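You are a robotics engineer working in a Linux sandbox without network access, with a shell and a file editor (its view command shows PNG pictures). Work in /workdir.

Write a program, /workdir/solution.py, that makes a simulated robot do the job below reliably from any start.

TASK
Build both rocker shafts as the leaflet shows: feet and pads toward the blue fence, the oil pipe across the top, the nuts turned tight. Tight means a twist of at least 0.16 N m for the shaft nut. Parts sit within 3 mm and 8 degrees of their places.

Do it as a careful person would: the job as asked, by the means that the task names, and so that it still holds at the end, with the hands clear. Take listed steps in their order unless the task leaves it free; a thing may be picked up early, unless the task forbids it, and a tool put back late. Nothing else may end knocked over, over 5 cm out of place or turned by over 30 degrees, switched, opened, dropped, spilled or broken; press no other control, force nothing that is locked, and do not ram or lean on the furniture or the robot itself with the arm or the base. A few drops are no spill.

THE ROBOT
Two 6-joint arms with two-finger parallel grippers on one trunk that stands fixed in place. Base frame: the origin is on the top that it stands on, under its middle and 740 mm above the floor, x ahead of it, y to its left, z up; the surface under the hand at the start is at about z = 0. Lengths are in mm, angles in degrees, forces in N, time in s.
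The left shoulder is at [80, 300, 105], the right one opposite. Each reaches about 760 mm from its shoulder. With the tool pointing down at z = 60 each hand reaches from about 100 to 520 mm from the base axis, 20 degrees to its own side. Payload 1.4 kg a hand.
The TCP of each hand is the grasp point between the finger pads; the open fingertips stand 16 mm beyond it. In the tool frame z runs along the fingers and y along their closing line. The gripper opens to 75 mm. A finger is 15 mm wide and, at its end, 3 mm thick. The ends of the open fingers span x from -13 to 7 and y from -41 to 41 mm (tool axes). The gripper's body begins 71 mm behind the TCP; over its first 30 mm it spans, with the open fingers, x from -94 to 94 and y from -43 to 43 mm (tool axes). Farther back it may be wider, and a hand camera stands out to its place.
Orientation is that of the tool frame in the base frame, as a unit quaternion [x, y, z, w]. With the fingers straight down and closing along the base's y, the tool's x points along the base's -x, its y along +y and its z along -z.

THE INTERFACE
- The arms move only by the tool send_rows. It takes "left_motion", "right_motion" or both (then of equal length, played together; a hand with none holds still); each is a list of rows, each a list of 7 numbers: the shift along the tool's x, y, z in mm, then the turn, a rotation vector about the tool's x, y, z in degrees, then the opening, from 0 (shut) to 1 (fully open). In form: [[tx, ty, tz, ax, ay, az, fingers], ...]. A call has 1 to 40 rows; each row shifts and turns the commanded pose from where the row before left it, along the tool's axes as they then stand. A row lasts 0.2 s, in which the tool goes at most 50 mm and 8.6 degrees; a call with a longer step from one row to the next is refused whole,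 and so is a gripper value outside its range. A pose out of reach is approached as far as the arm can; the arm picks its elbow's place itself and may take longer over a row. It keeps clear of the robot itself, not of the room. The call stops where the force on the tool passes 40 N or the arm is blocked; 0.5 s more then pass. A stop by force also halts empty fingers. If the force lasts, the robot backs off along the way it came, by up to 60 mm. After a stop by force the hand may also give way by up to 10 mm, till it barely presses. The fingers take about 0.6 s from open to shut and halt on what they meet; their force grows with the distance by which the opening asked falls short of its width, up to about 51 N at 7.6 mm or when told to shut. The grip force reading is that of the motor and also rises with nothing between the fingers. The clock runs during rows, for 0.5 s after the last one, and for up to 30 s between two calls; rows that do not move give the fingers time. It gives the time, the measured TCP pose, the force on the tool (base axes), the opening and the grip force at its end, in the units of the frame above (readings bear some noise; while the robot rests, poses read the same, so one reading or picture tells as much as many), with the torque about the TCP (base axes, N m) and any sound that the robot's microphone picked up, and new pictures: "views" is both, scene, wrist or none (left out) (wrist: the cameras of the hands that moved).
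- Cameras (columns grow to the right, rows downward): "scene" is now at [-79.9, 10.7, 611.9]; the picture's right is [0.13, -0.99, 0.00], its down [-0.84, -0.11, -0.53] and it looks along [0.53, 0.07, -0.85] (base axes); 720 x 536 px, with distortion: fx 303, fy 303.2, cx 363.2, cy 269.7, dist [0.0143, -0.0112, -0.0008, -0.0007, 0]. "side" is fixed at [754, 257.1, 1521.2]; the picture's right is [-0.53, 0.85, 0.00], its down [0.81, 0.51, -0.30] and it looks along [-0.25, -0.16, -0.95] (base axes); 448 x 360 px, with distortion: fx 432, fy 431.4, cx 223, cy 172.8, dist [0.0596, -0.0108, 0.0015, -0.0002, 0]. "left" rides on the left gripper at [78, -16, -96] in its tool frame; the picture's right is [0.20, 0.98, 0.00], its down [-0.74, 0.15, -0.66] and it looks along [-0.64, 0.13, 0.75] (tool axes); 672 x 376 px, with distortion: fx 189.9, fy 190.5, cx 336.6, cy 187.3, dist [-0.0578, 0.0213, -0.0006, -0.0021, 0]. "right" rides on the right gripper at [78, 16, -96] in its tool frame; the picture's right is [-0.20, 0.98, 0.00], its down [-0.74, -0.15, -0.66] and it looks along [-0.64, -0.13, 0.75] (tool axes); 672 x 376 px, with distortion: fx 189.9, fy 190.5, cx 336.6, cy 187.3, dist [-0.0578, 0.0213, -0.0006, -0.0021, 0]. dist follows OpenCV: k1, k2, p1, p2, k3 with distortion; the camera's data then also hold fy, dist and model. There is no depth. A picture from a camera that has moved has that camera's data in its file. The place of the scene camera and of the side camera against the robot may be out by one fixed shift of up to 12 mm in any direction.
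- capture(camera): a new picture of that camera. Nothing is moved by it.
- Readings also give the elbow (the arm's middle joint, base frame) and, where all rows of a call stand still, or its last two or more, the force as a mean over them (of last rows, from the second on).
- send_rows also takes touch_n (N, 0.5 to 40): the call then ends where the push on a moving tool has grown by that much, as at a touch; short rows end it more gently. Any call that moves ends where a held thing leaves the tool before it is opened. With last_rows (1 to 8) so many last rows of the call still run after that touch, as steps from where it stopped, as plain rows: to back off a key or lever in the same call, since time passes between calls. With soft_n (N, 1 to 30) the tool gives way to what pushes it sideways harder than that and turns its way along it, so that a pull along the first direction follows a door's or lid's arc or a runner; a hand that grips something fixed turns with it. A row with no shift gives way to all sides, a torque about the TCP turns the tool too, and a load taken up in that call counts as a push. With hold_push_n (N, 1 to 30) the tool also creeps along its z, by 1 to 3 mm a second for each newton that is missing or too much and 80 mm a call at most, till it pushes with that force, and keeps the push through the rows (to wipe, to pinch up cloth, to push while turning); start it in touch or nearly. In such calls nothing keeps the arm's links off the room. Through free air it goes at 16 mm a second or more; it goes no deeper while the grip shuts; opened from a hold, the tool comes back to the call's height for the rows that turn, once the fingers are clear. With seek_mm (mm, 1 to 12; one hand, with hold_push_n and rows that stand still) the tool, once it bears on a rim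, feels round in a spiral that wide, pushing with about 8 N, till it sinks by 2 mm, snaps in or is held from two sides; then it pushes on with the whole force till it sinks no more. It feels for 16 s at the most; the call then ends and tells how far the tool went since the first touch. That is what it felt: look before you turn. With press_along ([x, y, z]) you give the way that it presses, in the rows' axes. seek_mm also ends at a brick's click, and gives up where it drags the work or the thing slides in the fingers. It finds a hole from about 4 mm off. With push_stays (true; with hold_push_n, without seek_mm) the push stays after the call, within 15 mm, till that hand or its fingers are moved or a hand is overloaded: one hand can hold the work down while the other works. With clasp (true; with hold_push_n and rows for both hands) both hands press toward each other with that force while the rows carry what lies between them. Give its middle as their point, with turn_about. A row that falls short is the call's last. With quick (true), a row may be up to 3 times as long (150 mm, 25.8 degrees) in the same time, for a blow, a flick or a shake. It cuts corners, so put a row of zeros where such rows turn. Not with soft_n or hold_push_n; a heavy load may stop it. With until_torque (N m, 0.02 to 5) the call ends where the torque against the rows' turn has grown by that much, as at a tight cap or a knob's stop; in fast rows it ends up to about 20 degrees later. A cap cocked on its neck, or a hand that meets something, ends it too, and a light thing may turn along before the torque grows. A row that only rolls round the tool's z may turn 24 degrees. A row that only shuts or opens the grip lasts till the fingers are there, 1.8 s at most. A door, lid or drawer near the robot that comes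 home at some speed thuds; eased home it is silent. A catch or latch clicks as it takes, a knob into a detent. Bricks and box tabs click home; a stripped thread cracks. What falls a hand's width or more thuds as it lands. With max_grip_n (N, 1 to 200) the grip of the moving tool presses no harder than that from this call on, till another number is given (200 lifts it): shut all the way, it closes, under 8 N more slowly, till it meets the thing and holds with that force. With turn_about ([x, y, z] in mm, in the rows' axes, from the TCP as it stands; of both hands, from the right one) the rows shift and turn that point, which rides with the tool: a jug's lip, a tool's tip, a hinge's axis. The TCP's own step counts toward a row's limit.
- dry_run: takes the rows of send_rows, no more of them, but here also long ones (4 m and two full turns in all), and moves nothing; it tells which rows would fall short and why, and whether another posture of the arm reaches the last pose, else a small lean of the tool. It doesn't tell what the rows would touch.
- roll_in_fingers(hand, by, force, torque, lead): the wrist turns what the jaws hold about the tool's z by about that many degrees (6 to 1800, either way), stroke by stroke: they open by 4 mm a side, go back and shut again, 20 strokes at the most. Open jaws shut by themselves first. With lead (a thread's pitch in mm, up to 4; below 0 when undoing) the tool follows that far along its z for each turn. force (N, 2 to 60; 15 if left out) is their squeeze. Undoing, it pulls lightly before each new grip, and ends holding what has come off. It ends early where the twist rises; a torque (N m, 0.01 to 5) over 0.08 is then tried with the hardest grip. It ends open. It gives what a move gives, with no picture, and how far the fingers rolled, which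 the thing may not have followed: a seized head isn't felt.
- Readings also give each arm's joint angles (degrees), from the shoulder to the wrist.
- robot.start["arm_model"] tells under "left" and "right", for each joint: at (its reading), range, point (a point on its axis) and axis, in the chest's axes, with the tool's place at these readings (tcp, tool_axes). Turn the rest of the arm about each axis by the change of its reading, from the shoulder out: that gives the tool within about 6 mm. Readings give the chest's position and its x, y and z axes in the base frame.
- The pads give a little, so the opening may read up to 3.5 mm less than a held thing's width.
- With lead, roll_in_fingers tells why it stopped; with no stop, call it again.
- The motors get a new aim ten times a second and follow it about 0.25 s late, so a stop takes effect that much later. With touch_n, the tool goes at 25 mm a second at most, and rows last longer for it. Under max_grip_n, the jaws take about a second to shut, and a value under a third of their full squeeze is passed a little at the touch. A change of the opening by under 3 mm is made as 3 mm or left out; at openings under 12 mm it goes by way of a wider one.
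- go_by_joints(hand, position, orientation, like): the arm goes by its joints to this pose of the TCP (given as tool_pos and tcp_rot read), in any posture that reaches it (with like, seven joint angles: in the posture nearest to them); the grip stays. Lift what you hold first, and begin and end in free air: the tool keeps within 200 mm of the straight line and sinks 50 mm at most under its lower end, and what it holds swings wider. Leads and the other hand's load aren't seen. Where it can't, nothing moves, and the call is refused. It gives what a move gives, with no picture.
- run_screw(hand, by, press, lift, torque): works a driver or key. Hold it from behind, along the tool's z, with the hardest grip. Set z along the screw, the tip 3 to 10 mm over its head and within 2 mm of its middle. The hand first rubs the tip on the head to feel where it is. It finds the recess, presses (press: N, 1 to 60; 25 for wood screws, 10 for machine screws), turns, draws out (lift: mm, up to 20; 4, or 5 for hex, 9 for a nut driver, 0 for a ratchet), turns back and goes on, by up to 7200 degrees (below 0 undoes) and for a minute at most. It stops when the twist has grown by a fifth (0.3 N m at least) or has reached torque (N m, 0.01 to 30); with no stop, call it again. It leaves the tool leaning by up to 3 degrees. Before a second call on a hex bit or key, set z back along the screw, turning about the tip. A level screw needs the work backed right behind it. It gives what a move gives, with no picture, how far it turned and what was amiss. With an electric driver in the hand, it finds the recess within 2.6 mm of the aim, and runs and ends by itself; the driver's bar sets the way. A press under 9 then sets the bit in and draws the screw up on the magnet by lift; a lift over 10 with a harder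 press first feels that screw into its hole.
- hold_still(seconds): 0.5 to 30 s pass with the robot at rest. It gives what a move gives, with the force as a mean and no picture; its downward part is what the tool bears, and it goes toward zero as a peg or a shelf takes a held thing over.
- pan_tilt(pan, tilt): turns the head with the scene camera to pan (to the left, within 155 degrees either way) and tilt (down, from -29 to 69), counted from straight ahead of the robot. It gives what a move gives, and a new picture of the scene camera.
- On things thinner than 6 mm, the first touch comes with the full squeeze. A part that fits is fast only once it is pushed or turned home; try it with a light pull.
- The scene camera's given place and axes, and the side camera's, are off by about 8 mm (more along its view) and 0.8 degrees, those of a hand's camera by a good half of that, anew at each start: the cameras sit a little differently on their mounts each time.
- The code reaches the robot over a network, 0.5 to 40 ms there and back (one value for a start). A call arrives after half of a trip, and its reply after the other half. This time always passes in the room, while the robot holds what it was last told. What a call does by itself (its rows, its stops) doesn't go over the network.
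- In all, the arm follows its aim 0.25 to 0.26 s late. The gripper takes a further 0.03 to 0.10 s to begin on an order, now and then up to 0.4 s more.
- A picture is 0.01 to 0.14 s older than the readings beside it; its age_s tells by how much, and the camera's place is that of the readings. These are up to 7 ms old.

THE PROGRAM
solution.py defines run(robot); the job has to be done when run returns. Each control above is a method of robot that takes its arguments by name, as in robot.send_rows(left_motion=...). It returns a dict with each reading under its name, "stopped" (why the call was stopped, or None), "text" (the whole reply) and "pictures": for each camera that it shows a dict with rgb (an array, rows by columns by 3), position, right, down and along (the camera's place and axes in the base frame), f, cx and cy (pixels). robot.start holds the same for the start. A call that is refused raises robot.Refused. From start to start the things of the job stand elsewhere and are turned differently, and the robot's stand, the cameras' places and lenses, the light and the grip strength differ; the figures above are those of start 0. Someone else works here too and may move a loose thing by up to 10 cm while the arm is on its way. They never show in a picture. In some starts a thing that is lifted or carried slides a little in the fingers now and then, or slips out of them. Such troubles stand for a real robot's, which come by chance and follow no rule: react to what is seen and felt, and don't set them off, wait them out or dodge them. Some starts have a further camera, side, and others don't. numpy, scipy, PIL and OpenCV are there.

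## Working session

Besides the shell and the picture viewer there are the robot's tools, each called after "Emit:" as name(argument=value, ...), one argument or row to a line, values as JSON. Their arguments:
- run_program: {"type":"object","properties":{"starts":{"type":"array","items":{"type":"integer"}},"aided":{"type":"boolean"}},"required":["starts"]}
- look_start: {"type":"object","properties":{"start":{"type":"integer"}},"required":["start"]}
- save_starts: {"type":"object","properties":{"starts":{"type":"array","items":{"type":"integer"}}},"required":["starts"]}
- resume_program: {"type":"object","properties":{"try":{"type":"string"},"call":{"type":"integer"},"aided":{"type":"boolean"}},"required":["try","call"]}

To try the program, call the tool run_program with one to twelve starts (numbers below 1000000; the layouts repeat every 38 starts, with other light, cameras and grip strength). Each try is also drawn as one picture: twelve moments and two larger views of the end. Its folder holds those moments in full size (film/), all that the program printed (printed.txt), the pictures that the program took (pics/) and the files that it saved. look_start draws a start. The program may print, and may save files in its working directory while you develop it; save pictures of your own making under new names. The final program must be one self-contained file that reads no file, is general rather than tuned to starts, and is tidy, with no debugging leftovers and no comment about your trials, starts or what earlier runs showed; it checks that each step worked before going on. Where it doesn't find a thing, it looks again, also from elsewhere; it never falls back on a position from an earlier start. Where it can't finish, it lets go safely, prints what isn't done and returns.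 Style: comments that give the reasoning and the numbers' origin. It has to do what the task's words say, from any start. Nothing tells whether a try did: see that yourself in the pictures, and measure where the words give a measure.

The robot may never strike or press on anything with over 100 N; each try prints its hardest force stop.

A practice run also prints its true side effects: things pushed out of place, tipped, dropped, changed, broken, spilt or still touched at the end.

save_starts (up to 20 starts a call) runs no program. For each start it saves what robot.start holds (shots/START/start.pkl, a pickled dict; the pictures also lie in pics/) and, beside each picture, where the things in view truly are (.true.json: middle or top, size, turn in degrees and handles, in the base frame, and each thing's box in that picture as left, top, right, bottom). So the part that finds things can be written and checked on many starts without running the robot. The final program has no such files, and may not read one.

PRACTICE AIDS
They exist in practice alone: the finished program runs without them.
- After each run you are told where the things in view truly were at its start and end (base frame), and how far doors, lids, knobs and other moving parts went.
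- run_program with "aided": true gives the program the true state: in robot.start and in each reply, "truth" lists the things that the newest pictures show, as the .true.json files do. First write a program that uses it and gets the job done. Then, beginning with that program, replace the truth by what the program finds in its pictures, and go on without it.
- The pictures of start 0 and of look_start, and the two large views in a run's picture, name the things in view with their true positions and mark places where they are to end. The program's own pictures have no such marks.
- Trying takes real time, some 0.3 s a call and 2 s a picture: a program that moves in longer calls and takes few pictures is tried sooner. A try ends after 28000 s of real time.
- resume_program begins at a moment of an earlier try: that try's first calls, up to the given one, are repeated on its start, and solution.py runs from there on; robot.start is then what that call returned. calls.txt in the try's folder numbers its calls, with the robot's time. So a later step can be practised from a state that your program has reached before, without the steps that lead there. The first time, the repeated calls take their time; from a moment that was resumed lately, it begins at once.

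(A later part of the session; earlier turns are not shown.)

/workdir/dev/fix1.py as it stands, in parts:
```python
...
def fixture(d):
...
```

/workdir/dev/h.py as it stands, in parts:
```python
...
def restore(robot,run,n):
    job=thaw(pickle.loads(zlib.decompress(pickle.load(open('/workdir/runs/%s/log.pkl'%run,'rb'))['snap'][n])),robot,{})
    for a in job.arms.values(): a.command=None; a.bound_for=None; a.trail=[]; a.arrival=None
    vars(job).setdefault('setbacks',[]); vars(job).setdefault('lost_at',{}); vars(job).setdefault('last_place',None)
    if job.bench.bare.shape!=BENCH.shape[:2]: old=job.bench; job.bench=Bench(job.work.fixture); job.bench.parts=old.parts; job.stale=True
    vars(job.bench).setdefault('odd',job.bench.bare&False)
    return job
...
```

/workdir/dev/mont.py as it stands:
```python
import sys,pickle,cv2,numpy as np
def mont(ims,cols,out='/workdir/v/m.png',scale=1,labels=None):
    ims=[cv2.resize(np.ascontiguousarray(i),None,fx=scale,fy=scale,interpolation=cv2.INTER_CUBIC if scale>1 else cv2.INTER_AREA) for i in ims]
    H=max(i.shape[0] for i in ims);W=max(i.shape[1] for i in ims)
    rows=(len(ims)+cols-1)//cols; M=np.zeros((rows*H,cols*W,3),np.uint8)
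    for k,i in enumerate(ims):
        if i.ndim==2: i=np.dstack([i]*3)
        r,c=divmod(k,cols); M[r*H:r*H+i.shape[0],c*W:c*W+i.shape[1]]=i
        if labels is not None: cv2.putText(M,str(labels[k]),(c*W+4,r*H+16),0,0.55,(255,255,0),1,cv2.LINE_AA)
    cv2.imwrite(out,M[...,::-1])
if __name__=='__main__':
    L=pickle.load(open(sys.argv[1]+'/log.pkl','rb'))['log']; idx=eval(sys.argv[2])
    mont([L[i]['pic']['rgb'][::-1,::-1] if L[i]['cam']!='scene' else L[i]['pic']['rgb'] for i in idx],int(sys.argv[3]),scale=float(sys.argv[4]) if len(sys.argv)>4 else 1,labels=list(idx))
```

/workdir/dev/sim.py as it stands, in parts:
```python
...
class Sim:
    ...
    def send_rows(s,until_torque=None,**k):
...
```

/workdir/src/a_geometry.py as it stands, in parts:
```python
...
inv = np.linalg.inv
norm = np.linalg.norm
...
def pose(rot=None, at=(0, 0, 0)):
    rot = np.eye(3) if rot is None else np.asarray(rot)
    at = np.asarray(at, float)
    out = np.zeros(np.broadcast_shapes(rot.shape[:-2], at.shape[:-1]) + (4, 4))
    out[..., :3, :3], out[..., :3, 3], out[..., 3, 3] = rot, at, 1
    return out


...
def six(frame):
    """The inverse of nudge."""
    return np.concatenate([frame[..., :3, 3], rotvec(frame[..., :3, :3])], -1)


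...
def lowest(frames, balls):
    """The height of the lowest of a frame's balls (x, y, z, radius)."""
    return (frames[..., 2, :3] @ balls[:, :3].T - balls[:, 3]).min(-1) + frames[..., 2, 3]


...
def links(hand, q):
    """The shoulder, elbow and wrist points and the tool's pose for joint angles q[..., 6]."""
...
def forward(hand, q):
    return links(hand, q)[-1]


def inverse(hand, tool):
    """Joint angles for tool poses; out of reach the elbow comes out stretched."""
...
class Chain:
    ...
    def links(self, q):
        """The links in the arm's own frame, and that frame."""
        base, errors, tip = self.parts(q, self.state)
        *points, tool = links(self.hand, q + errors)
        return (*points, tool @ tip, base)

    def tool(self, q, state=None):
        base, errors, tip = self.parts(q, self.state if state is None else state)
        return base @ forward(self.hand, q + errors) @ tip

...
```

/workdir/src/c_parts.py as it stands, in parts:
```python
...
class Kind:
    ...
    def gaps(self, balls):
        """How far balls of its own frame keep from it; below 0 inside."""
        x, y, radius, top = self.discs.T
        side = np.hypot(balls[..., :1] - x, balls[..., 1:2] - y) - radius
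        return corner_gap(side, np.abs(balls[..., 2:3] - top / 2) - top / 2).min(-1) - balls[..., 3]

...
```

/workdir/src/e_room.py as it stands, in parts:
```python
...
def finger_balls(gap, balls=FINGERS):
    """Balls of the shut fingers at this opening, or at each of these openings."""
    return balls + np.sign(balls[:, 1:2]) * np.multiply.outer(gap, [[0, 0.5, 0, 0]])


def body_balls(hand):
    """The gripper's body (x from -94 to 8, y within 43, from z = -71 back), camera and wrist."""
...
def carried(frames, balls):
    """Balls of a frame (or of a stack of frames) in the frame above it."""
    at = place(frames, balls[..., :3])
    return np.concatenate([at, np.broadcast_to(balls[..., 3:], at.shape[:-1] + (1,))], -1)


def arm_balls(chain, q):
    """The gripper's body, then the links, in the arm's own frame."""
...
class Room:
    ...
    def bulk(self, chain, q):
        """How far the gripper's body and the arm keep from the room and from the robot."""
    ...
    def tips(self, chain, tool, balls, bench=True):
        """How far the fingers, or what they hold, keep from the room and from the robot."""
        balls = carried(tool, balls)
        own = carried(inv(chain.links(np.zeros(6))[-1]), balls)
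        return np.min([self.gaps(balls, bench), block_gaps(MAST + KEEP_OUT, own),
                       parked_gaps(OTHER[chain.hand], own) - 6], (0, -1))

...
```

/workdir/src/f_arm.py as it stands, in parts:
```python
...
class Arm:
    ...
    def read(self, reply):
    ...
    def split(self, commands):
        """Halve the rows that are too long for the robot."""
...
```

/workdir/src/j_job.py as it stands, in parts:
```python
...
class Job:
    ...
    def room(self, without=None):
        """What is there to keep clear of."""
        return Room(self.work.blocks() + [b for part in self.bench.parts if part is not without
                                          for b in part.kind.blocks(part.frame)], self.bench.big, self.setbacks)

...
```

Emit:
run_program(
  starts=[227,239,242,229],
)

```text
start 227: the program ran to its end; ended at 2034 s after 963 calls; force stops 1, the hardest at 40 N; side effects: none; picture: runs/037_start227/film.png
truly, at the start (base frame, mm): shaft pedestal middle [532.0, 90.0, 11.0], turned -153.0 degrees; thrust washer middle [450.0, 73.0, 14.0], turned -90.0 degrees; inlet rocker middle [443.0, 527.0, 8.0], turned -178.0 degrees; spacer sleeve middle [510.0, 22.0, 12.0], turned 32.0 degrees; inlet rocker middle [268.0, 463.0, 8.0], turned 97.0 degrees; thrust washer middle [450.0, 11.0, 14.0], turned -90.0 degrees; shaft pedestal middle [331.0, -83.0, 11.0], turned -22.0 degrees; shaft pedestal middle [269.0, 35.0, 11.0], turned 169.0 degrees; thrust washer middle [450.0, -51.0, 14.0], turned -90.0 degrees; exhaust rocker middle [343.0, 515.0, 8.0], turned 83.0 degrees; spacer sleeve middle [343.0, 66.0, 12.0], turned -21.0 degrees; exhaust rocker middle [473.0, 600.0, 8.0], turned -172.0 degrees; thrust washer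 middle [450.0, -113.0, 14.0], turned -90.0 degrees; shaft pedestal middle [116.0, -13.0, 11.0], turned -136.0 degrees; oil pipe middle [536.0, 236.0, 12.0], turned 144.0 degrees; shaft nut middle [132.0, 620.0, 8.0], turned -116.0 degrees
truly, at the end (base frame, mm): shaft pedestal middle [366.0, 185.0, 51.0], turned -90.0 degrees; thrust washer middle [360.0, 185.0, 64.0], turned -120.0 degrees; inlet rocker middle [362.0, 323.0, 74.0], turned -93.0 degrees; spacer sleeve middle [360.0, 185.0, 94.0], turned 2.0 degrees; inlet rocker middle [362.0, 323.0, 114.0], turned -93.0 degrees; thrust washer middle [360.0, 315.0, 64.0], turned -105.0 degrees; shaft pedestal middle [366.0, 185.0, 137.0], turned -92.0 degrees; shaft pedestal middle [366.0, 315.0, 51.0], turned -91.0 degrees; thrust washer middle [360.0, 315.0, 124.0], turned 45.0 degrees; exhaust rocker middle [361.0, 190.0, 114.0], turned -88.0 degrees; spacer sleeve middle [360.0, 315.0, 94.0], turned -34.0 degrees; exhaust rocker middle [361.0, 189.0, 74.0], turned -90.0 degrees; thrust washer middle [360.0, 185.0, 124.0], turned -77.0 degrees; shaft pedestal middle [366.0, 315.0, 137.0], turned -88.0 degrees; oil pipe middle [360.0, 250.0, 161.0], turned -91.0 degrees; shaft nut middle [360.0, 315.0, 166.0], turned 160.0 degrees
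Trying again, as the inlet rocker isn't where it was.
Trying again, as the left arm was stopped: stopped in row 1 (left hand): the force on the tool passed its limit at 40 N (the readings are from after the stop); the commanded pose is now the measured one.
A nut is tight, at 0.40 N m.
A nut is tight, at 0.39 N m.

start 239: the program ran to its end; ended at 116 s after 49 calls; force stops 0; side effects: none; picture: runs/037_start239/film.png
truly, at the start (base frame, mm): shaft pedestal middle [128.0, -19.0, 11.0], turned -32.0 degrees; thrust washer middle [370.0, 158.0, 14.0], turned -135.0 degrees; inlet rocker middle [775.0, 584.0, 8.0], turned -14.0 degrees; spacer sleeve middle [143.0, 237.0, 12.0], turned -176.0 degrees; inlet rocker middle [333.0, 614.0, 8.0], turned -94.0 degrees; thrust washer middle [326.0, 114.0, 14.0], turned -135.0 degrees; shaft pedestal middle [506.0, 213.0, 11.0], turned -173.0 degrees; shaft pedestal middle [251.0, 345.0, 11.0], turned 120.0 degrees; thrust washer middle [282.0, 70.0, 14.0], turned -135.0 degrees; exhaust rocker middle [392.0, 496.0, 8.0], turned 115.0 degrees; spacer sleeve middle [337.0, 401.0, 12.0], turned -92.0 degrees; exhaust rocker middle [582.0, 513.0, 8.0], turned 125.0 degrees; thrust washer middle [238.0, 26.0, 14.0], turned -135.0 degrees; shaft pedestal middle [189.0, 446.0, 11.0], turned 168.0 degrees; oil pipe middle [266.0, 498.0, 12.0], turned -32.0 degrees; shaft nut middle [613.0, 561.0, 8.0], turned 51.0 degrees
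truly, at the end (base frame, mm): shaft pedestal middle [128.0, -19.0, 11.0], turned -32.0 degrees; thrust washer middle [370.0, 158.0, 14.0], turned -135.0 degrees; inlet rocker middle [775.0, 584.0, 8.0], turned -14.0 degrees; spacer sleeve middle [143.0, 237.0, 12.0], turned -176.0 degrees; inlet rocker middle [333.0, 614.0, 8.0], turned -94.0 degrees; thrust washer middle [326.0, 114.0, 14.0], turned -135.0 degrees; shaft pedestal middle [506.0, 213.0, 11.0], turned -173.0 degrees; shaft pedestal middle [251.0, 345.0, 11.0], turned 120.0 degrees; thrust washer middle [282.0, 70.0, 14.0], turned -135.0 degrees; exhaust rocker middle [392.0, 496.0, 8.0], turned 115.0 degrees; spacer sleeve middle [337.0, 401.0, 12.0], turned -92.0 degrees; exhaust rocker middle [582.0, 513.0, 8.0], turned 125.0 degrees; thrust washer middle [238.0, 26.0, 14.0], turned -135.0 degrees; shaft pedestal middle [189.0, 446.0, 11.0], turned 168.0 degrees; oil pipe middle [266.0, 498.0, 12.0], turned -32.0 degrees; shaft nut middle [613.0, 561.0, 8.0], turned 51.0 degrees
Trying again, as the right hand's camera doesn't find the fixture.
Trying again, as the right hand's camera doesn't find the fixture.
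Trying again, as the right hand's camera doesn't find the fixture.
Stopped, as the right hand's camera doesn't find the fixture. Not fitted: pedestal, pedestal, washer, washer, inlet rocker, exhaust rocker, sleeve, sleeve, inlet rocker, exhaust rocker, washer, washer, pedestal, pedestal, pipe, nut, nut.

start 242: the program ran to its end; ended at 1903 s after 919 calls; force stops 0; side effects: none; picture: runs/037_start242/film.png
truly, at the start (base frame, mm): shaft pedestal middle [582.0, 62.0, 11.0], turned 7.0 degrees; thrust washer middle [450.0, 73.0, 14.0], turned -90.0 degrees; inlet rocker middle [181.0, 366.0, 8.0], turned 11.0 degrees; spacer sleeve middle [369.0, 57.0, 12.0], turned -138.0 degrees; inlet rocker middle [428.0, 631.0, 8.0], turned -99.0 degrees; thrust washer middle [450.0, 11.0, 14.0], turned -90.0 degrees; shaft pedestal middle [351.0, -19.0, 11.0], turned 129.0 degrees; shaft pedestal middle [438.0, -224.0, 11.0], turned 39.0 degrees; thrust washer middle [450.0, -51.0, 14.0], turned -90.0 degrees; exhaust rocker middle [301.0, 672.0, 8.0], turned 161.0 degrees; spacer sleeve middle [255.0, 120.0, 12.0], turned -100.0 degrees; exhaust rocker middle [237.0, 513.0, 8.0], turned 145.0 degrees; thrust washer middle [450.0, -113.0, 14.0], turned -90.0 degrees; shaft pedestal middle [344.0, -168.0, 11.0], turned 109.0 degrees; oil pipe middle [166.0, 147.0, 12.0], turned -94.0 degrees; shaft nut middle [282.0, 214.0, 8.0], turned -91.0 degrees
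truly, at the end (base frame, mm): shaft pedestal middle [366.0, 185.0, 137.0], turned -91.0 degrees; thrust washer middle [360.0, 185.0, 64.0], turned -104.0 degrees; inlet rocker middle [361.0, 323.0, 114.0], turned -89.0 degrees; spacer sleeve middle [360.0, 185.0, 94.0], turned -153.0 degrees; inlet rocker middle [362.0, 323.0, 74.0], turned -93.0 degrees; thrust washer middle [360.0, 315.0, 124.0], turned -133.0 degrees; shaft pedestal middle [366.0, 315.0, 51.0], turned -91.0 degrees; shaft pedestal middle [366.0, 315.0, 137.0], turned -89.0 degrees; thrust washer middle [360.0, 315.0, 64.0], turned -90.0 degrees; exhaust rocker middle [361.0, 189.0, 114.0], turned -90.0 degrees; spacer sleeve middle [360.0, 315.0, 94.0], turned -113.0 degrees; exhaust rocker middle [361.0, 189.0, 74.0], turned -90.0 degrees; thrust washer middle [360.0, 185.0, 124.0], turned -75.0 degrees; shaft pedestal middle [366.0, 185.0, 51.0], turned -90.0 degrees; oil pipe middle [361.0, 250.0, 161.0], turned 90.0 degrees; shaft nut middle [360.0, 185.0, 166.0], turned 163.0 degrees
Trying again, as the left arm was stopped: stopped in row 8 (left hand): the held thing left the tool; the commanded pose is now the measured one.
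A nut is tight, at 0.41 N m.
A nut is tight, at 0.40 N m.

start 229: the program ran to its end; ended at 2092 s after 1011 calls; force stops 1, the hardest at 41 N; side effects: none; picture: runs/037_start229/film.png
truly, at the start (base frame, mm): shaft pedestal middle [263.0, 140.0, 11.0], turned 119.0 degrees; thrust washer middle [450.0, -127.0, 14.0], turned -90.0 degrees; inlet rocker middle [271.0, 421.0, 8.0], turned -134.0 degrees; spacer sleeve middle [117.0, -102.0, 12.0], turned 88.0 degrees; inlet rocker middle [526.0, 52.0, 8.0], turned 22.0 degrees; thrust washer middle [450.0, -189.0, 14.0], turned -90.0 degrees; shaft pedestal middle [347.0, -238.0, 11.0], turned -149.0 degrees; shaft pedestal middle [234.0, -265.0, 11.0], turned -22.0 degrees; thrust washer middle [450.0, -251.0, 14.0], turned -90.0 degrees; exhaust rocker middle [126.0, 75.0, 8.0], turned 126.0 degrees; spacer sleeve middle [659.0, -108.0, 12.0], turned 68.0 degrees; exhaust rocker middle [290.0, 287.0, 8.0], turned 167.0 degrees; thrust washer middle [450.0, -313.0, 14.0], turned -90.0 degrees; shaft pedestal middle [605.0, -270.0, 11.0], turned -88.0 degrees; oil pipe middle [264.0, -35.0, 12.0], turned 70.0 degrees; shaft nut middle [490.0, -49.0, 8.0], turned 14.0 degrees
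truly, at the end (base frame, mm): shaft pedestal middle [366.0, 115.0, 137.0], turned -90.0 degrees; thrust washer middle [360.0, -15.0, 64.0], turned -149.0 degrees; inlet rocker middle [361.0, 123.0, 74.0], turned -90.0 degrees; spacer sleeve middle [360.0, 115.0, 94.0], turned -122.0 degrees; inlet rocker middle [361.0, 124.0, 114.0], turned -89.0 degrees; thrust washer middle [360.0, 115.0, 64.0], turned -60.0 degrees; shaft pedestal middle [366.0, 115.0, 51.0], turned -90.0 degrees; shaft pedestal middle [366.0, -15.0, 137.0], turned -89.0 degrees; thrust washer middle [360.0, 115.0, 124.0], turned -15.0 degrees; exhaust rocker middle [361.0, -11.0, 74.0], turned -90.0 degrees; spacer sleeve middle [360.0, -15.0, 94.0], turned 112.0 degrees; exhaust rocker middle [361.0, -10.0, 114.0], turned -89.0 degrees; thrust washer middle [360.0, -15.0, 124.0], turned -45.0 degrees; shaft pedestal middle [366.0, -15.0, 51.0], turned -90.0 degrees; oil pipe middle [359.0, 50.0, 161.0], turned 90.0 degrees; shaft nut middle [360.0, 115.0, 166.0], turned -16.0 degrees
Trying again, as the right arm was stopped: stopped in row 11 (right hand): the force on the tool passed its limit at 41 N (the readings are from after the stop); the commanded pose is now the measured one.
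A nut is tight, at 0.37 N m.
A nut is tight, at 0.41 N m.
```

```bash
cd /workdir/dev; grep -v " found" ../runs/037_start239/notes.txt | cut -c1-150 | head -50; for s in 227 229; do grep -E -B9 -A3 "STOP.*force on" ../runs/037_start$s/notes.txt | grep -vE " found" | cut -c1-190 | head -40; echo; done
```

```text
  15 p6   find 0.71 [428.1 346.9]
  15 p6   calibrate left 11
  18 p7     fixture [ 2.2  4.7 -4.5 -0.4 -2.9 -2.1] 0.75 356
  20 p8     fixture [ 1.3 -2.9 -0.3 -0.6  0.4  0. ] 0.73 265
  22 p9     fixture [ 0.2 -0.5  1.4 -0.2  0.1  0. ] 0.75 286
  24 p10    fixture [-0.1 -0.   0.5 -0.3  0.  -0. ] 0.73 349
  26 p11    fixture [ 0.2  1.7 -0.  -0.2  0.1 -0.2] 0.75 378
  26 p11  calibrate right 1
  30 p12    fixture [0. 0. 0. 0. 0. 0.] 0.00 0
  30 p12  TROUBLE the right hand's camera doesn't find the fixture
  33 p12  calibrate right 1
  35 p13    fixture [0. 0. 0. 0. 0. 0.] 0.00 0
  35 p13  TROUBLE the right hand's camera doesn't find the fixture
  38 p13  calibrate right 1
  40 p14    fixture [0. 0. 0. 0. 0. 0.] 0.00 0
  40 p14  TROUBLE the right hand's camera doesn't find the fixture
  43 p14  calibrate right 1
  45 p15    fixture [0. 0. 0. 0. 0. 0.] 0.00 0
 213 p59  lookout left 0.91 623.73
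 216 p60    fixture [-0.3 -0.2 -0.   0.1 -0.2 -0. ] 0.59 118
 216 p60    seated inlet rocker 66.00 [-0.3 -0.4  0.9 -2.3] 0.62 67 colour 0.18
 216 p60  SNAP 216 5 clock [482.9]
 216 p60  plan exhaust rocker [-5, None]
 216 p60    shift 16.11 left [349.  514.9] lean 0.00 tool [-0.5 -0.  -0.8] at [-5.   1.8 17. ] skew [-0.  0. -0.] gap 46.00 to [ 259.1 -171.     0. ] lean 0.00
 219 p61    see exhaust rocker [ 0.1 -0.   0.   0.   0.  -0.  -0.1  2.7 -0.1] 0.74 colour 0.00
 225 p62    see exhaust rocker [ 0.7 -0.2  0.3 -0.  -0.   0.   0.2  1.9 -0.1] 0.67 colour False
 229 p62    grasp off [ 1.7  0.9 -2.3 -0.2  0.4  0.9]
 230 p62  STOP stopped in row 1 (left hand): the force on the tool passed its limit at 40 N (the readings are from after the stop); the commanded pose is now the measured one
 231 p62  TROUBLE the left arm was stopped: stopped in row 1 (left hand): the force on the tool passed its limit at 40 N (the readings are from after the stop); the commanded pose is now the

 296 p71    seated sleeve 82.00 [ 0.2  0.2 -0.1  0. ] 0.61 28 colour 0.00
 296 p71  SNAP 296 7 clock [622.2]
 296 p71  plan sleeve [15]
 296 p71    chosen 15.10 right [ 657.9 -104.1] pitch 45 heading -0.00 to [353.7 -12.3] -0.20 drop 0.00
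 301 p72    see sleeve [ 0.   0.  -0.  -0.  -0.   0.   5.5 -1.5  0. ] 0.85 colour 0.00
 307 p73    see sleeve [ 1.2 -0.7  0.9  0.  -0.   0.  -0.4  2.3  0. ] 0.86 colour False
 311 p73    grasp off [ 4.3  0.3 -0.4  0.1  0.8 -0. ]
 312 p73    gap 26.70
 314 p74    load [-0.9 -0.   0.8  0.1  0.3  0. ] 0.83 7.31 slid [ 0. -0. -0. -0. -0.  0.] 0.83 6.97
 315 p74  STOP stopped in row 11 (right hand): the force on the tool passed its limit at 41 N (the readings are from after the stop); the commanded pose is now the measured one
 316 p74  TROUBLE the right arm was stopped: stopped in row 11 (right hand): the force on the tool passed its limit at 41 N (the readings are from after the stop); the commanded pose is now 
 323 p74    set down [-2.3  0.3 -0.2 -0.  -0.  -0. ]
```

```bash
cd /workdir/dev; export OMP_NUM_THREADS=1; grep calibrate ../runs/03[3-7]*/notes.txt | awk '{print $NF}' | sort -n | head -12 | tr '\n' ' '; cat > t44.py <<'EOF'
from lib import *
exec(compile(open('h.py').read(),'h.py','exec'))
for r,sn,h,a,b in (('037_start227',216,'left',224,233),('037_start229',296,'right',311,317)):
  L=pickle.load(open('../runs/%s/log.pkl'%r,'rb'))
  j=restore(None,r,sn); ch=j.arms[h].chain; room=j.room()
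  print([(p.kind.name[:3],*p.frame[:2,3].round()) for p in j.bench.parts])
  for c in L['calls']:
    if a<=c['n']<=b and h+'_tcp_rot' in c['out']:
        o=c['out']; t=o['text']; 
        q=inverse(h,pose(Rotation.from_quat(o[h+'_tcp_rot']).as_matrix(),o[h+'_tool_pos']))[None]
        print(c['n'],c['name'][:5],len(c['args'].get(h+'_motion',[])),ch.tool(q[0])[:3,3].round(1),q[0].round(1),o[h+'_wrist_force'],o[h+'_finger_gap'],'bulk',room.bulk(ch,q),'low',lowest(ch.tool(q[0]),finger_balls(o[h+'_finger_gap'])).round(1),[l for l in t.split('\n') if 'leant' in l or 'sound' in l])
        if r[-1]=='9' and c['n']==316:
            q=c['cmds']; print(np.c_[q,ch.tool(q)[:,:3,3],room.bulk(ch,q),room.tips(ch,ch.tool(q),finger_balls(27))][:16].round())
EOF
python t44.py
```

```text
1 1 1 1 11 11 11 11 12 16 17 17 [('pip', np.float64(550.0), np.float64(233.0)), ('inl', np.float64(273.0), np.float64(466.0)), ('exh', np.float64(349.0), np.float64(515.0)), ('exh', np.float64(475.0), np.float64(600.0)), ('ped', np.float64(112.0), np.float64(-9.0)), ('sle', np.float64(521.0), np.float64(16.0)), ('was', np.float64(455.0), np.float64(-56.0)), ('nut', np.float64(224.0), np.float64(175.0)), ('nut', np.float64(136.0), np.float64(614.0)), ('was', np.float64(455.0), np.float64(-118.0)), ('sle', np.float64(347.0), np.float64(61.0)), ('ped', np.float64(329.0), np.float64(-91.0)), ('was', np.float64(581.0), np.float64(180.0))]
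224 send_ 3 [344.2 513.2  19.4] [ 31.   12.9 118.4  28.6 -16.5 -28.6] [-8.5, -5.4, 11.4] 45.5 bulk [30.4] low 3.0 []
226 send_ 3 [344.4 513.8  19.4] [ 31.1  12.9 118.5  28.2 -16.2 -27.4] [-8.3, -6.6, 14.8] 45.5 bulk [29.8] low 2.9 []
227 send_ 3 [344.2 514.2  19.4] [ 31.1  13.  118.3  28.4 -16.3 -27.5] [-11.4, -8.8, 17.5] 45.5 bulk [30.] low 2.9 []
228 send_ 3 [344.2 514.3  19.3] [ 31.1  13.2 118.   28.8 -16.4 -27.5] [-13.5, -10.2, 20.9] 45.5 bulk [30.2] low 2.7 []
229 send_ 3 [344.2 514.2  18.6] [ 31.1  13.3 118.   28.8 -16.3 -27.8] [-15.2, -10.3, 21.6] 45.5 bulk [30.1] low 2.1 []
230 send_ 2 [364.1 528.9  18.8] [ 30.9  15.2 117.5  22.6 -18.  -29.1] [1.1, 0.6, -2.2] 32.7 bulk [27.1] low 2.3 []
231 go_by 0 [362.8 528.   19.4] [ 30.8  15.  117.4  23.2 -18.1 -29.1] [1.1, 0.2, 1.1] 32.7 bulk [27.3] low 3.0 []
232 go_by 0 [363.  527.8  19.3] [ 30.8  15.  117.4  23.2 -18.1 -29.1] [-1.1, 0.9, 0.3] 32.7 bulk [27.] low 2.9 []
233 send_ 2 [363.3 527.8  19.4] [ 30.8  15.  117.4  23.2 -18.  -29. ] [0.2, 0.3, -0.8] 40.9 bulk [27.2] low 2.9 []
[('pip', np.float64(257.0), np.float64(-34.0)), ('ped', np.float64(263.0), np.float64(146.0)), ('exh', np.float64(281.0), np.float64(293.0)), ('sle', np.float64(658.0), np.float64(-104.0)), ('nut', np.float64(518.0), np.float64(-89.0)), ('nut', np.float64(124.0), np.float64(347.0)), ('ped', np.float64(225.0), np.float64(-267.0)), ('was', np.float64(440.0), np.float64(-251.0)), ('was', np.float64(439.0), np.float64(-313.0)), ('inl', np.float64(532.0), np.float64(63.0))]
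311 send_ 3 [ 654.1 -102.7   20. ] [18.2 66.8 34.1 39.4  2.1  0.2] [-8.6, -3.0, -0.4] 47.9 bulk [8.1] low 4.8 []
312 send_ 2 [ 654.3 -102.6   19.4] [18.2 67.1 33.4 39.8  2.1  0.1] [-7.7, -3.4, 0.4] 26.7 bulk [8.] low 4.2 []
313 send_ 10 [ 647.9 -104.    84. ] [18.2 63.6 26.8 48.1  2.   0.1] [7.7, 1.9, 1.7] 26.7 bulk [73.8] low 69.0 []
315 send_ 14 [488.7 -70.7 284.2] [39.  17.9 71.  38.1 49.5 35.5] [-3.6, -4.7, -4.9] 26.7 bulk [56.] low 270.6 []
316 go_by 0 [491.8 -69.7 277.2] [38.4 18.2 71.7 37.3 47.6 34. ] [1.3, -0.6, -0.9] 26.7 bulk [50.9] low 263.6 []
[[ 20.  59.  30.  49.   4.   2. 634. -92. 110.  91.  96.]
 [ 23.  55.  32.  50.   7.   6. 616. -71. 135.  74.  99.]
 [ 26.  50.  35.  51.  10.   9. 593. -50. 162.  56.  99.]
 [ 29.  45.  38.  52.  13.  13. 568. -31. 188.  43.  99.]
 [ 33.  41.  42.  53.  16.  17. 541. -15. 213.  46.  99.]
 [ 36.  36.  45.  54.  20.  21. 511.  -2. 237.  45.  99.]
 [ 40.  30.  53.  55.  24.  25. 471.   4. 234.  42.  99.]
 [ 44.  24.  61.  56.  27.  29. 431.   4. 229.  55.  78.]
 [ 48.  18.  70.  58.  31.  34. 391.  -1. 223.  79.  50.]
 [ 51.  13.  78.  59.  35.  38. 356. -10. 216.  94.  27.]
 [ 53.  10.  82.  60.  37.  40. 339. -16. 212.  98.  22.]
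 [ 53.  10.  82.  60.  37.  40. 339. -16. 212.  98.  22.]
 [ 53.  10.  82.  60.  37.  40. 339. -16. 212.  98.  22.]
 [ 53.  10.  82.  60.  37.  40. 339. -16. 212.  98.  22.]]
317 send_ 11 [ 646.6 -115.9   64.7] [17.3 62.8 31.7 45.8  2.2 -0.5] [4.1, 1.6, 1.8] 26.7 bulk [58.5] low 49.4 []
```

```bash
cd /workdir/dev; export OMP_NUM_THREADS=1; cat > t44.py <<'EOF'
from lib import *
import glob
exec(compile(open('h.py').read(),'h.py','exec'))
L=pickle.load(open('../runs/037_start229/log.pkl','rb'))
C={c['n']:c for c in L['calls']}
o=C[315]['out']; print(o['text'][:200], '...', o['text'][-420:]); print(C[313]['out']['clock'],o['clock'])
T=pose(Rotation.from_quat(o['right_tcp_rot']).as_matrix(),o['right_tool_pos'])
P=forward('right',C[316]['cmds']); print(np.c_[P[:,:3,3],six(inv(P)@T)].round())
print(np.array(C[315]['args']['right_motion']).round(1))
F=[]
for d in sorted(glob.glob('../runs/03[5-7]_*')):
    for c in pickle.load(open(d+'/log.pkl','rb'))['calls']:
        if c['name']=='send_rows' and 'h' in c:
            r=np.array(c['args'][c['h']+'_motion'])
            if len(r)==3 and not np.abs(r[1:,:6]).max()>1e-3 and np.abs(r[0,:6]).max()>1e-3: F.append(norm(c['out'][c['h']+'_wrist_force']))
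F=np.array(F); print(len(F),np.percentile(F,[50,90,99,99.5]),np.sort(F)[-40:])
EOF
python t44.py
```

```text
clock: 656.9
left_tool_pos: [25.6, 492.5, 181.9]
left_tcp_rot: [0.768, -0.64, -0.031, -0.025]
left_wrist_force: [1.1, 0.8, 0.9]
left_wrist_torque: [0.02, -0.01, 0.02]
left_finger_gap: 75.0
left_grip_f ... lbow: [139.2, -236.0, 356.0]
right joints allow a turn about the tool's z of: [80.0, -150.0]
chest position: [-0.2, 0.2, 104.9]
chest axes: [[1.0, 0.0, 0.0], [0.0, 1.0, 0.0], [0.0, 0.0, 1.0]]
head pan, tilt: [-30.1, 50.1]
stops so far: 1, the hardest at 41 N
stopped in row 11 (right hand): the force on the tool passed its limit at 41 N (the readings are from after the stop); the commanded pose is now the measured one
653.9 656.9
[[ 646.  -98.   98.  -21.   50. -216.   25.  -25.   25.]
 [ 627.  -78.  123.  -15.   24. -189.   24.  -24.   24.]
 [ 605.  -58.  150.  -12.   -2. -158.   23.  -23.   23.]
 [ 581.  -41.  176.  -12.  -25. -124.   22.  -22.   21.]
 [ 554.  -26.  201.  -13.  -45.  -89.   21.  -21.   19.]
 [ 525.  -14.  225.  -17.  -62.  -53.   21.  -19.   17.]
 [ 486.   -9.  223.  -44.  -73.  -24.   19.  -21.   17.]
 [ 446.  -10.  220.  -74.  -76.    4.   16.  -22.   18.]
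 [ 407.  -16.  215. -105.  -72.   30.   14.  -22.   19.]
 [ 372.  -26.  209. -134.  -63.   53.   12.  -22.   19.]
 [ 356.  -33.  205. -148.  -56.   63.   11.  -21.   20.]
 [ 356.  -33.  205. -148.  -56.   63.   11.  -21.   20.]
 [ 356.  -33.  205. -148.  -56.   63.   11.  -21.   20.]
 [ 356.  -33.  205. -148.  -56.   63.   11.  -21.   20.]]
[[ -2.7  12.2 -15.5   0.5   0.5   0.9   0. ]
 [ -8.   23.2 -26.8   0.8  -0.9   1.2   0. ]
 [ -6.4  24.  -31.2   0.8  -1.1   1.4   0. ]
 [ -4.   22.  -32.9   0.7  -1.3   1.5   0. ]
 [ -1.9  19.5 -34.4   0.6  -1.4   1.7   0. ]
 [  0.2  16.7 -35.7   0.4  -1.6   1.8   0. ]
 [ 27.3  10.  -27.4   2.    1.8   0.4   0. ]
 [ 29.7   3.4 -26.5   2.2   1.3   0.1   0. ]
 [ 31.2  -3.1 -24.8   2.3   0.7  -0.2   0. ]
 [ 29.   -8.1 -20.4   2.1   0.1  -0.4   0. ]
 [ 14.6  -5.9  -9.2   1.   -0.2  -0.2   0. ]
 [  0.   -0.   -0.    0.    0.   -0.    0. ]
 [  0.   -0.   -0.    0.    0.   -0.    0. ]
 [  0.   -0.   -0.    0.    0.   -0.    0. ]]
3708 [ 4.   7.5 11.4 12.4] [11.4 11.4 11.4 11.5 11.5 11.5 11.6 11.6 11.6 11.7 11.7 11.8 11.8 11.9 11.9 11.9 12.  12.  12.  12.1 12.4 12.4 12.6 12.7 12.7 12.8 12.8 13.4 13.4 13.4 13.4 15.2 18.2 18.6 22.7 24.7 26.9 27.6 28.3
 30.7]
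```

View /workdir/runs/037_start229/film.png

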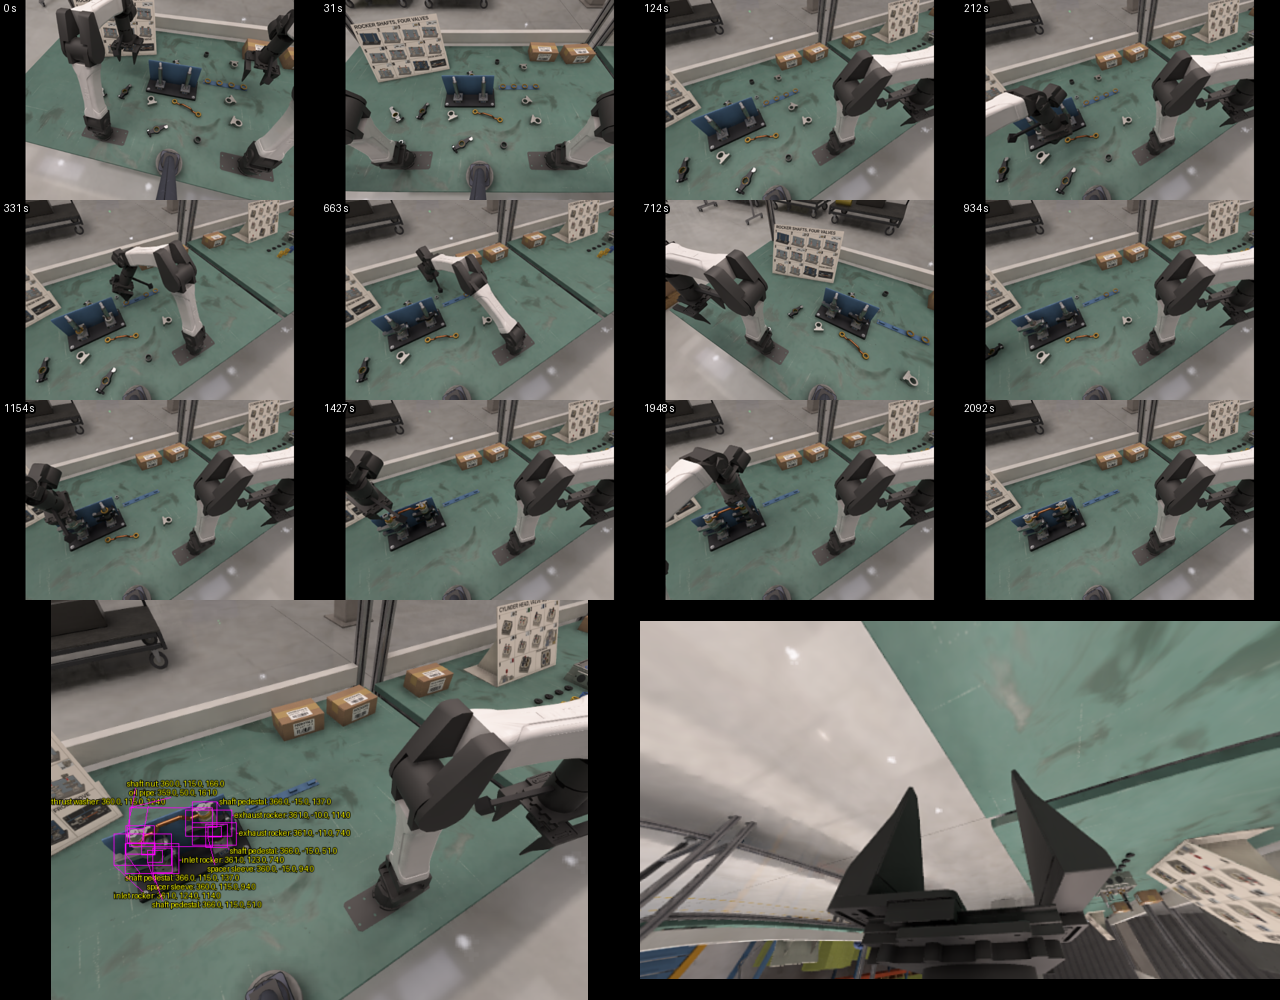

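```bash
cd /workdir/dev; export OMP_NUM_THREADS=1; python - <<'EOF'
import pickle
L=pickle.load(open('../runs/037_start229/log.pkl','rb'))
rows=[c for c in L['calls'] if c['n']==315][0]['args']['right_motion']
open('/workdir/solution.py','w').write('''
import numpy as np
R=%r
def run(robot):
    for a,b in ((0,5),(5,7),(7,8),(8,9),(9,10),(10,11),(11,14)):
        o=robot.send_rows(right_motion=R[a:b],views='both' if b in (7,9) else None) if b in (7,9) else robot.send_rows(right_motion=R[a:b])
        print(b,o['clock'],o['right_tool_pos'],o['right_joint angles'],o['right_wrist_force'],o['right_finger_gap'],o['stopped'])
        if o['stopped']: break
'''%rows)
EOF
sed -n 312,317p ../runs/037_start229/calls.txt | cut -c1-150
```

```text
312 651.3 s send_rows
313 653.9 s send_rows
314 653.9 s capture
315 656.9 s send_rows
316 657.6 s go_by_joints
317 660.4 s send_rows
```

Emit:
resume_program(
  try="037_start229",
  call=314,
)

```text
start 229: the program ran to its end; ended at 660 s after 7 calls; force stops 0; side effects: rs spacer1 is still touched; picture: runs/038_start229/film.png
truly, at the start (base frame, mm): shaft pedestal middle [263.0, 140.0, 11.0], turned 119.0 degrees; thrust washer middle [450.0, -127.0, 14.0], turned -90.0 degrees; inlet rocker middle [271.0, 421.0, 8.0], turned -134.0 degrees; spacer sleeve middle [117.0, -102.0, 12.0], turned 88.0 degrees; inlet rocker middle [526.0, 52.0, 8.0], turned 22.0 degrees; thrust washer middle [450.0, -189.0, 14.0], turned -90.0 degrees; shaft pedestal middle [347.0, -238.0, 11.0], turned -149.0 degrees; shaft pedestal middle [234.0, -265.0, 11.0], turned -22.0 degrees; thrust washer middle [450.0, -251.0, 14.0], turned -90.0 degrees; exhaust rocker middle [126.0, 75.0, 8.0], turned 126.0 degrees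; spacer sleeve middle [659.0, -108.0, 12.0], turned 68.0 degrees; exhaust rocker middle [290.0, 287.0, 8.0], turned 167.0 degrees; thrust washer middle [450.0, -313.0, 14.0], turned -90.0 degrees; shaft pedestal middle [605.0, -270.0, 11.0], turned -88.0 degrees; oil pipe middle [264.0, -35.0, 12.0], turned 70.0 degrees; shaft nut middle [490.0, -49.0, 8.0], turned 14.0 degrees
truly, at the end (base frame, mm): shaft pedestal middle [263.0, 140.0, 11.0], turned 119.0 degrees; thrust washer middle [360.0, -15.0, 64.0], turned -149.0 degrees; inlet rocker middle [361.0, 123.0, 74.0], turned -90.0 degrees; spacer sleeve middle [360.0, 115.0, 94.0], turned -122.0 degrees; inlet rocker middle [526.0, 52.0, 8.0], turned 22.0 degrees; thrust washer middle [360.0, 115.0, 64.0], turned -60.0 degrees; shaft pedestal middle [366.0, 115.0, 51.0], turned -90.0 degrees; shaft pedestal middle [234.0, -265.0, 11.0], turned -22.0 degrees; thrust washer middle [450.0, -251.0, 14.0], turned -90.0 degrees; exhaust rocker middle [361.0, -11.0, 74.0], turned -90.0 degrees; spacer sleeve middle [355.0, -13.0, 200.0], turned 52.0 degrees; exhaust rocker middle [290.0, 287.0, 8.0], turned 167.0 degrees; thrust washer middle [450.0, -313.0, 14.0], turned -90.0 degrees; shaft pedestal middle [366.0, -15.0, 51.0], turned -90.0 degrees; oil pipe middle [264.0, -35.0, 12.0], turned 70.0 degrees; shaft nut middle [518.0, -93.0, 8.0], turned 51.0 degrees
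5 655.4 [560.6, -22.3, 195.8] [32.3, 40.7, 0.0, 43.1, 49.9, 105.3, 15.1] [6.0, 4.0, 2.8] 26.7 None
7 656.3 [533.7, -36.0, 214.1] [35.7, 32.2, 0.0, 54.5, 47.1, 117.2, 21.2] [17.5, 0.3, -1.4] 26.7 None
8 657.1 [520.7, -60.1, 211.8] [36.9, 27.7, 0.0, 63.1, 44.8, 126.9, 24.9] [27.5, -3.4, -4.3] 26.7 None
9 657.8 [504.3, -83.9, 208.4] [38.2, 23.8, 0.0, 70.7, 43.9, 136.4, 29.9] [35.8, -9.3, -9.0] 26.7 None
10 658.5 [375.6, -10.0, 219.9] [53.0, 12.8, 0.0, 76.9, 55.5, 126.3, 36.8] [-1.7, 3.7, 3.9] 26.7 None
11 659.3 [359.7, -26.8, 198.6] [52.9, 11.4, 0.0, 81.3, 58.5, 125.8, 39.5] [4.1, 4.0, 2.0] 26.7 None
14 660.4 [358.2, -27.1, 199.3] [53.1, 11.2, 0.0, 81.3, 58.7, 125.8, 39.9] [4.0, 3.7, 1.4] 26.7 None
```

```bash
cd /workdir; ls runs/038_start229/pics; python - <<'EOF'
import cv2,glob,numpy as np
fs=sorted(glob.glob('runs/038_start229/pics/*.png'))
ims=[cv2.imread(f) for f in fs if '000_' not in f and 'side' not in f and 'left' not in f]
print([f for f in fs if '000_' not in f])
sc=[cv2.resize(i[60:330,100:460],None,fx=2,fy=2) for i in ims if i.shape[0]==536]
hd=[cv2.copyMakeBorder(i[::-1,::-1],0,0,0,48,0) for i in ims if i.shape[0]==376]
cv2.imwrite('v/m.png',np.vstack([np.hstack(sc[-2:]),np.hstack(hd[-2:])]))
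EOF
```

```text
358_right.json
358_right.png
360_right.json
360_right.png
360_scene.json
360_scene.png
362_right.json
362_right.png
362_scene.json
362_scene.png
['runs/038_start229/pics/358_right.png', 'runs/038_start229/pics/360_right.png', 'runs/038_start229/pics/360_scene.png', 'runs/038_start229/pics/362_right.png', 'runs/038_start229/pics/362_scene.png']
```

View /workdir/v/m.png

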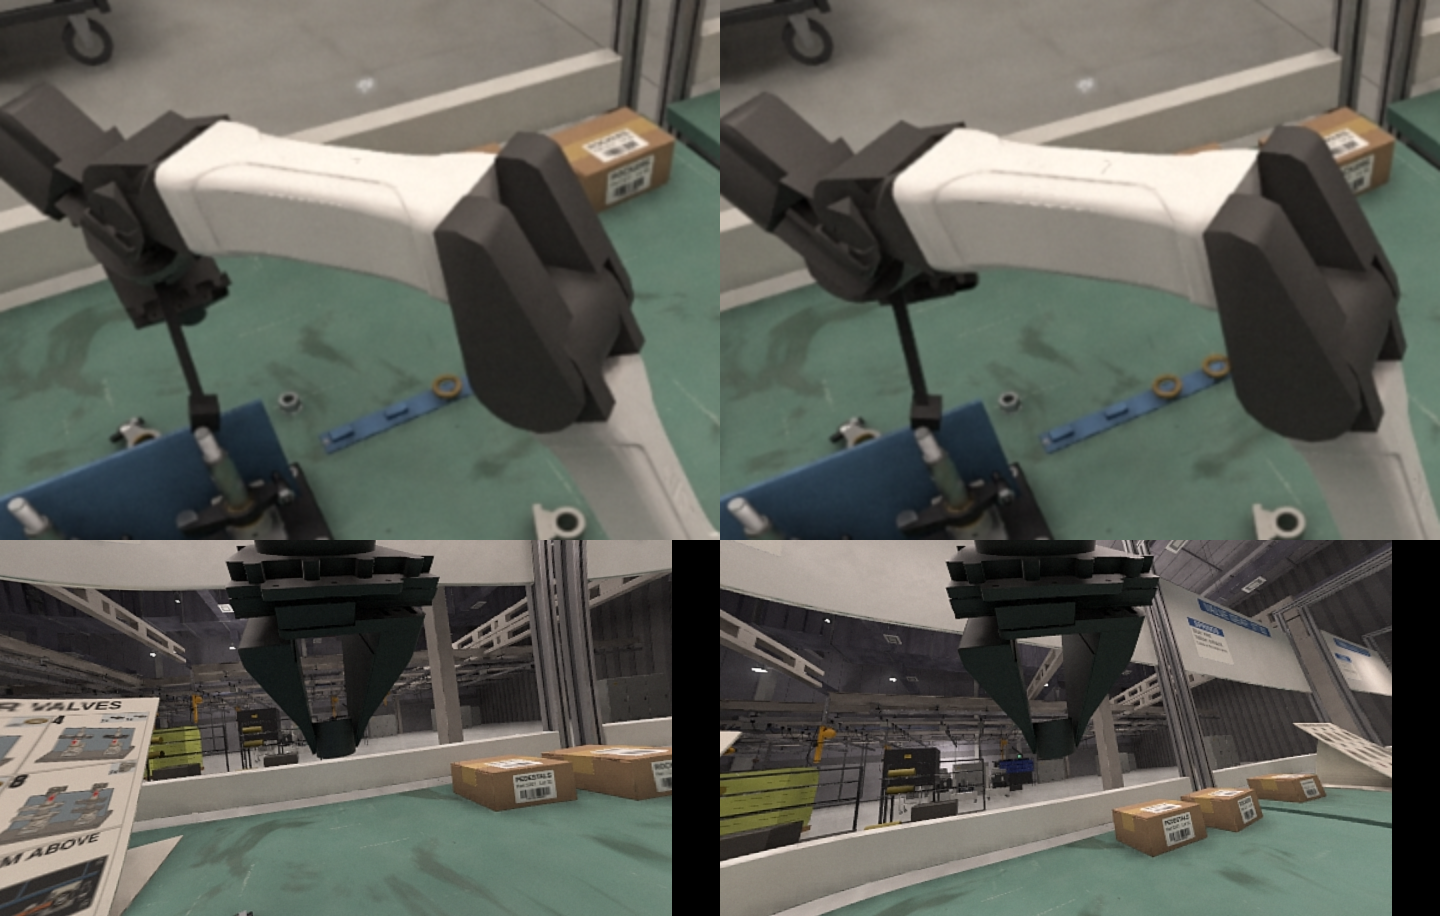

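```bash
cd /workdir/dev; export OMP_NUM_THREADS=1; for n in 358 360 362; do python -c "
import json; d=json.load(open('../runs/038_start229/pics/${n}_right.json')); print({k:d[k] for k in d if k in ('position','along','right')})"; done; cat > t44.py <<'EOF'
from lib import *
exec(compile(open('h.py').read(),'h.py','exec'))
j=restore(None,'037_start229',296); ch=j.arms['right'].chain; room=j.room(); print(j.work.fixture[:3,3],ch.state[:12])
L=pickle.load(open('../runs/037_start229/log.pkl','rb')); C={c['n']:c for c in L['calls']}
Q=np.array([[32.3,40.7,43.1,49.9,15.3,15.1],[35.7,32.2,54.5,47.1,27.2,21.2],[36.9,27.7,63.1,44.8,36.9,24.9],[38.2,23.8,70.7,43.9,46.4,29.9]])
for q in (Q,C[316]['cmds'][3:10]):
    T=ch.tool(q); print(np.c_[T[:,:3,3],(T@j.arms['right'].mount)[:,:3,3],T[:,:3,2],room.bulk(ch,q)])
    B=carried(ch.links(q)[-1],arm_balls(ch,q)); g=room.gaps(B); print(g.argmin(1),g.min(1),B[np.arange(len(q)),g.argmin(1)])
print(len(body_balls('right')))
EOF
python t44.py
```

```text
{'position': [536.5, -128.8, 92.1], 'right': [-0.1373, 0.9847, 0.1076], 'along': [0.9795, 0.1512, -0.1332]}
{'position': [409.1, -23.9, 212.0], 'right': [0.0952, 0.9875, 0.1254], 'along': [0.9936, -0.1019, 0.0482]}
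{'position': [388.7, -39.7, 190.1], 'right': [0.3546, 0.9344, 0.0338], 'along': [0.9185, -0.3549, 0.1745]}
[353.9  52.7   0. ] [-26.9   1.3   0.2  -0.5  -0.5  -0.5  -0.   -0.4  -0.2  -4.5  -0.7   2.1]
[[547.2 -11.9 209.  420.7 -17.  204.3   0.8   0.2  -0.6  42.4]
 [519.5 -24.6 226.4 394.5  -9.3 213.8   0.8   0.   -0.6  33. ]
 [506.7 -49.1 222.9 385.7 -16.9 203.8   0.8  -0.1  -0.5  19.8]
 [489.9 -73.3 219.  375.8 -25.1 192.6   0.8  -0.3  -0.5   6.8]]
[29 29 29 29] [42.4 33.  19.8  6.8] [[421.8 -16.9 207.4  21. ]
 [395.4  -9.3 216.9  21. ]
 [386.5 -16.8 206.9  21. ]
 [376.5 -24.9 195.7  21. ]]
[[568.1 -31.3 187.7 441.6 -36.3 187.7   0.8   0.2  -0.6  43. ]
 [540.7 -15.4 213.1 414.1 -16.9 210.6   0.8   0.2  -0.6  45.5]
 [511.3  -2.3 237.5 384.8  -0.5 232.5   0.8   0.1  -0.6  44.7]
 [471.5   3.8 234.1 345.    9.5 233.4   0.8   0.1  -0.6  41.6]
 [431.3   4.3 229.4 305.1  13.9 231.6   0.8   0.1  -0.7  54.5]
 [391.5  -0.6 223.1 265.6  12.6 227.    0.7   0.   -0.7  78.7]
 [356.3  -9.7 216.2 230.8   6.5 220.2   0.7   0.   -0.7  93.7]]
[29 29 29 29 29 29 25] [43.  45.5 44.7 41.6 54.5 78.7 93.7] [[442.8 -36.  190.7  21. ]
 [415.3 -16.8 213.7  21. ]
 [385.8  -0.4 235.5  21. ]
 [346.2   9.5 236.4  21. ]
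 [306.3  13.9 234.6  21. ]
 [266.9  12.7 230.   21. ]
 [305.1 -10.3 273.   12. ]]
33
```

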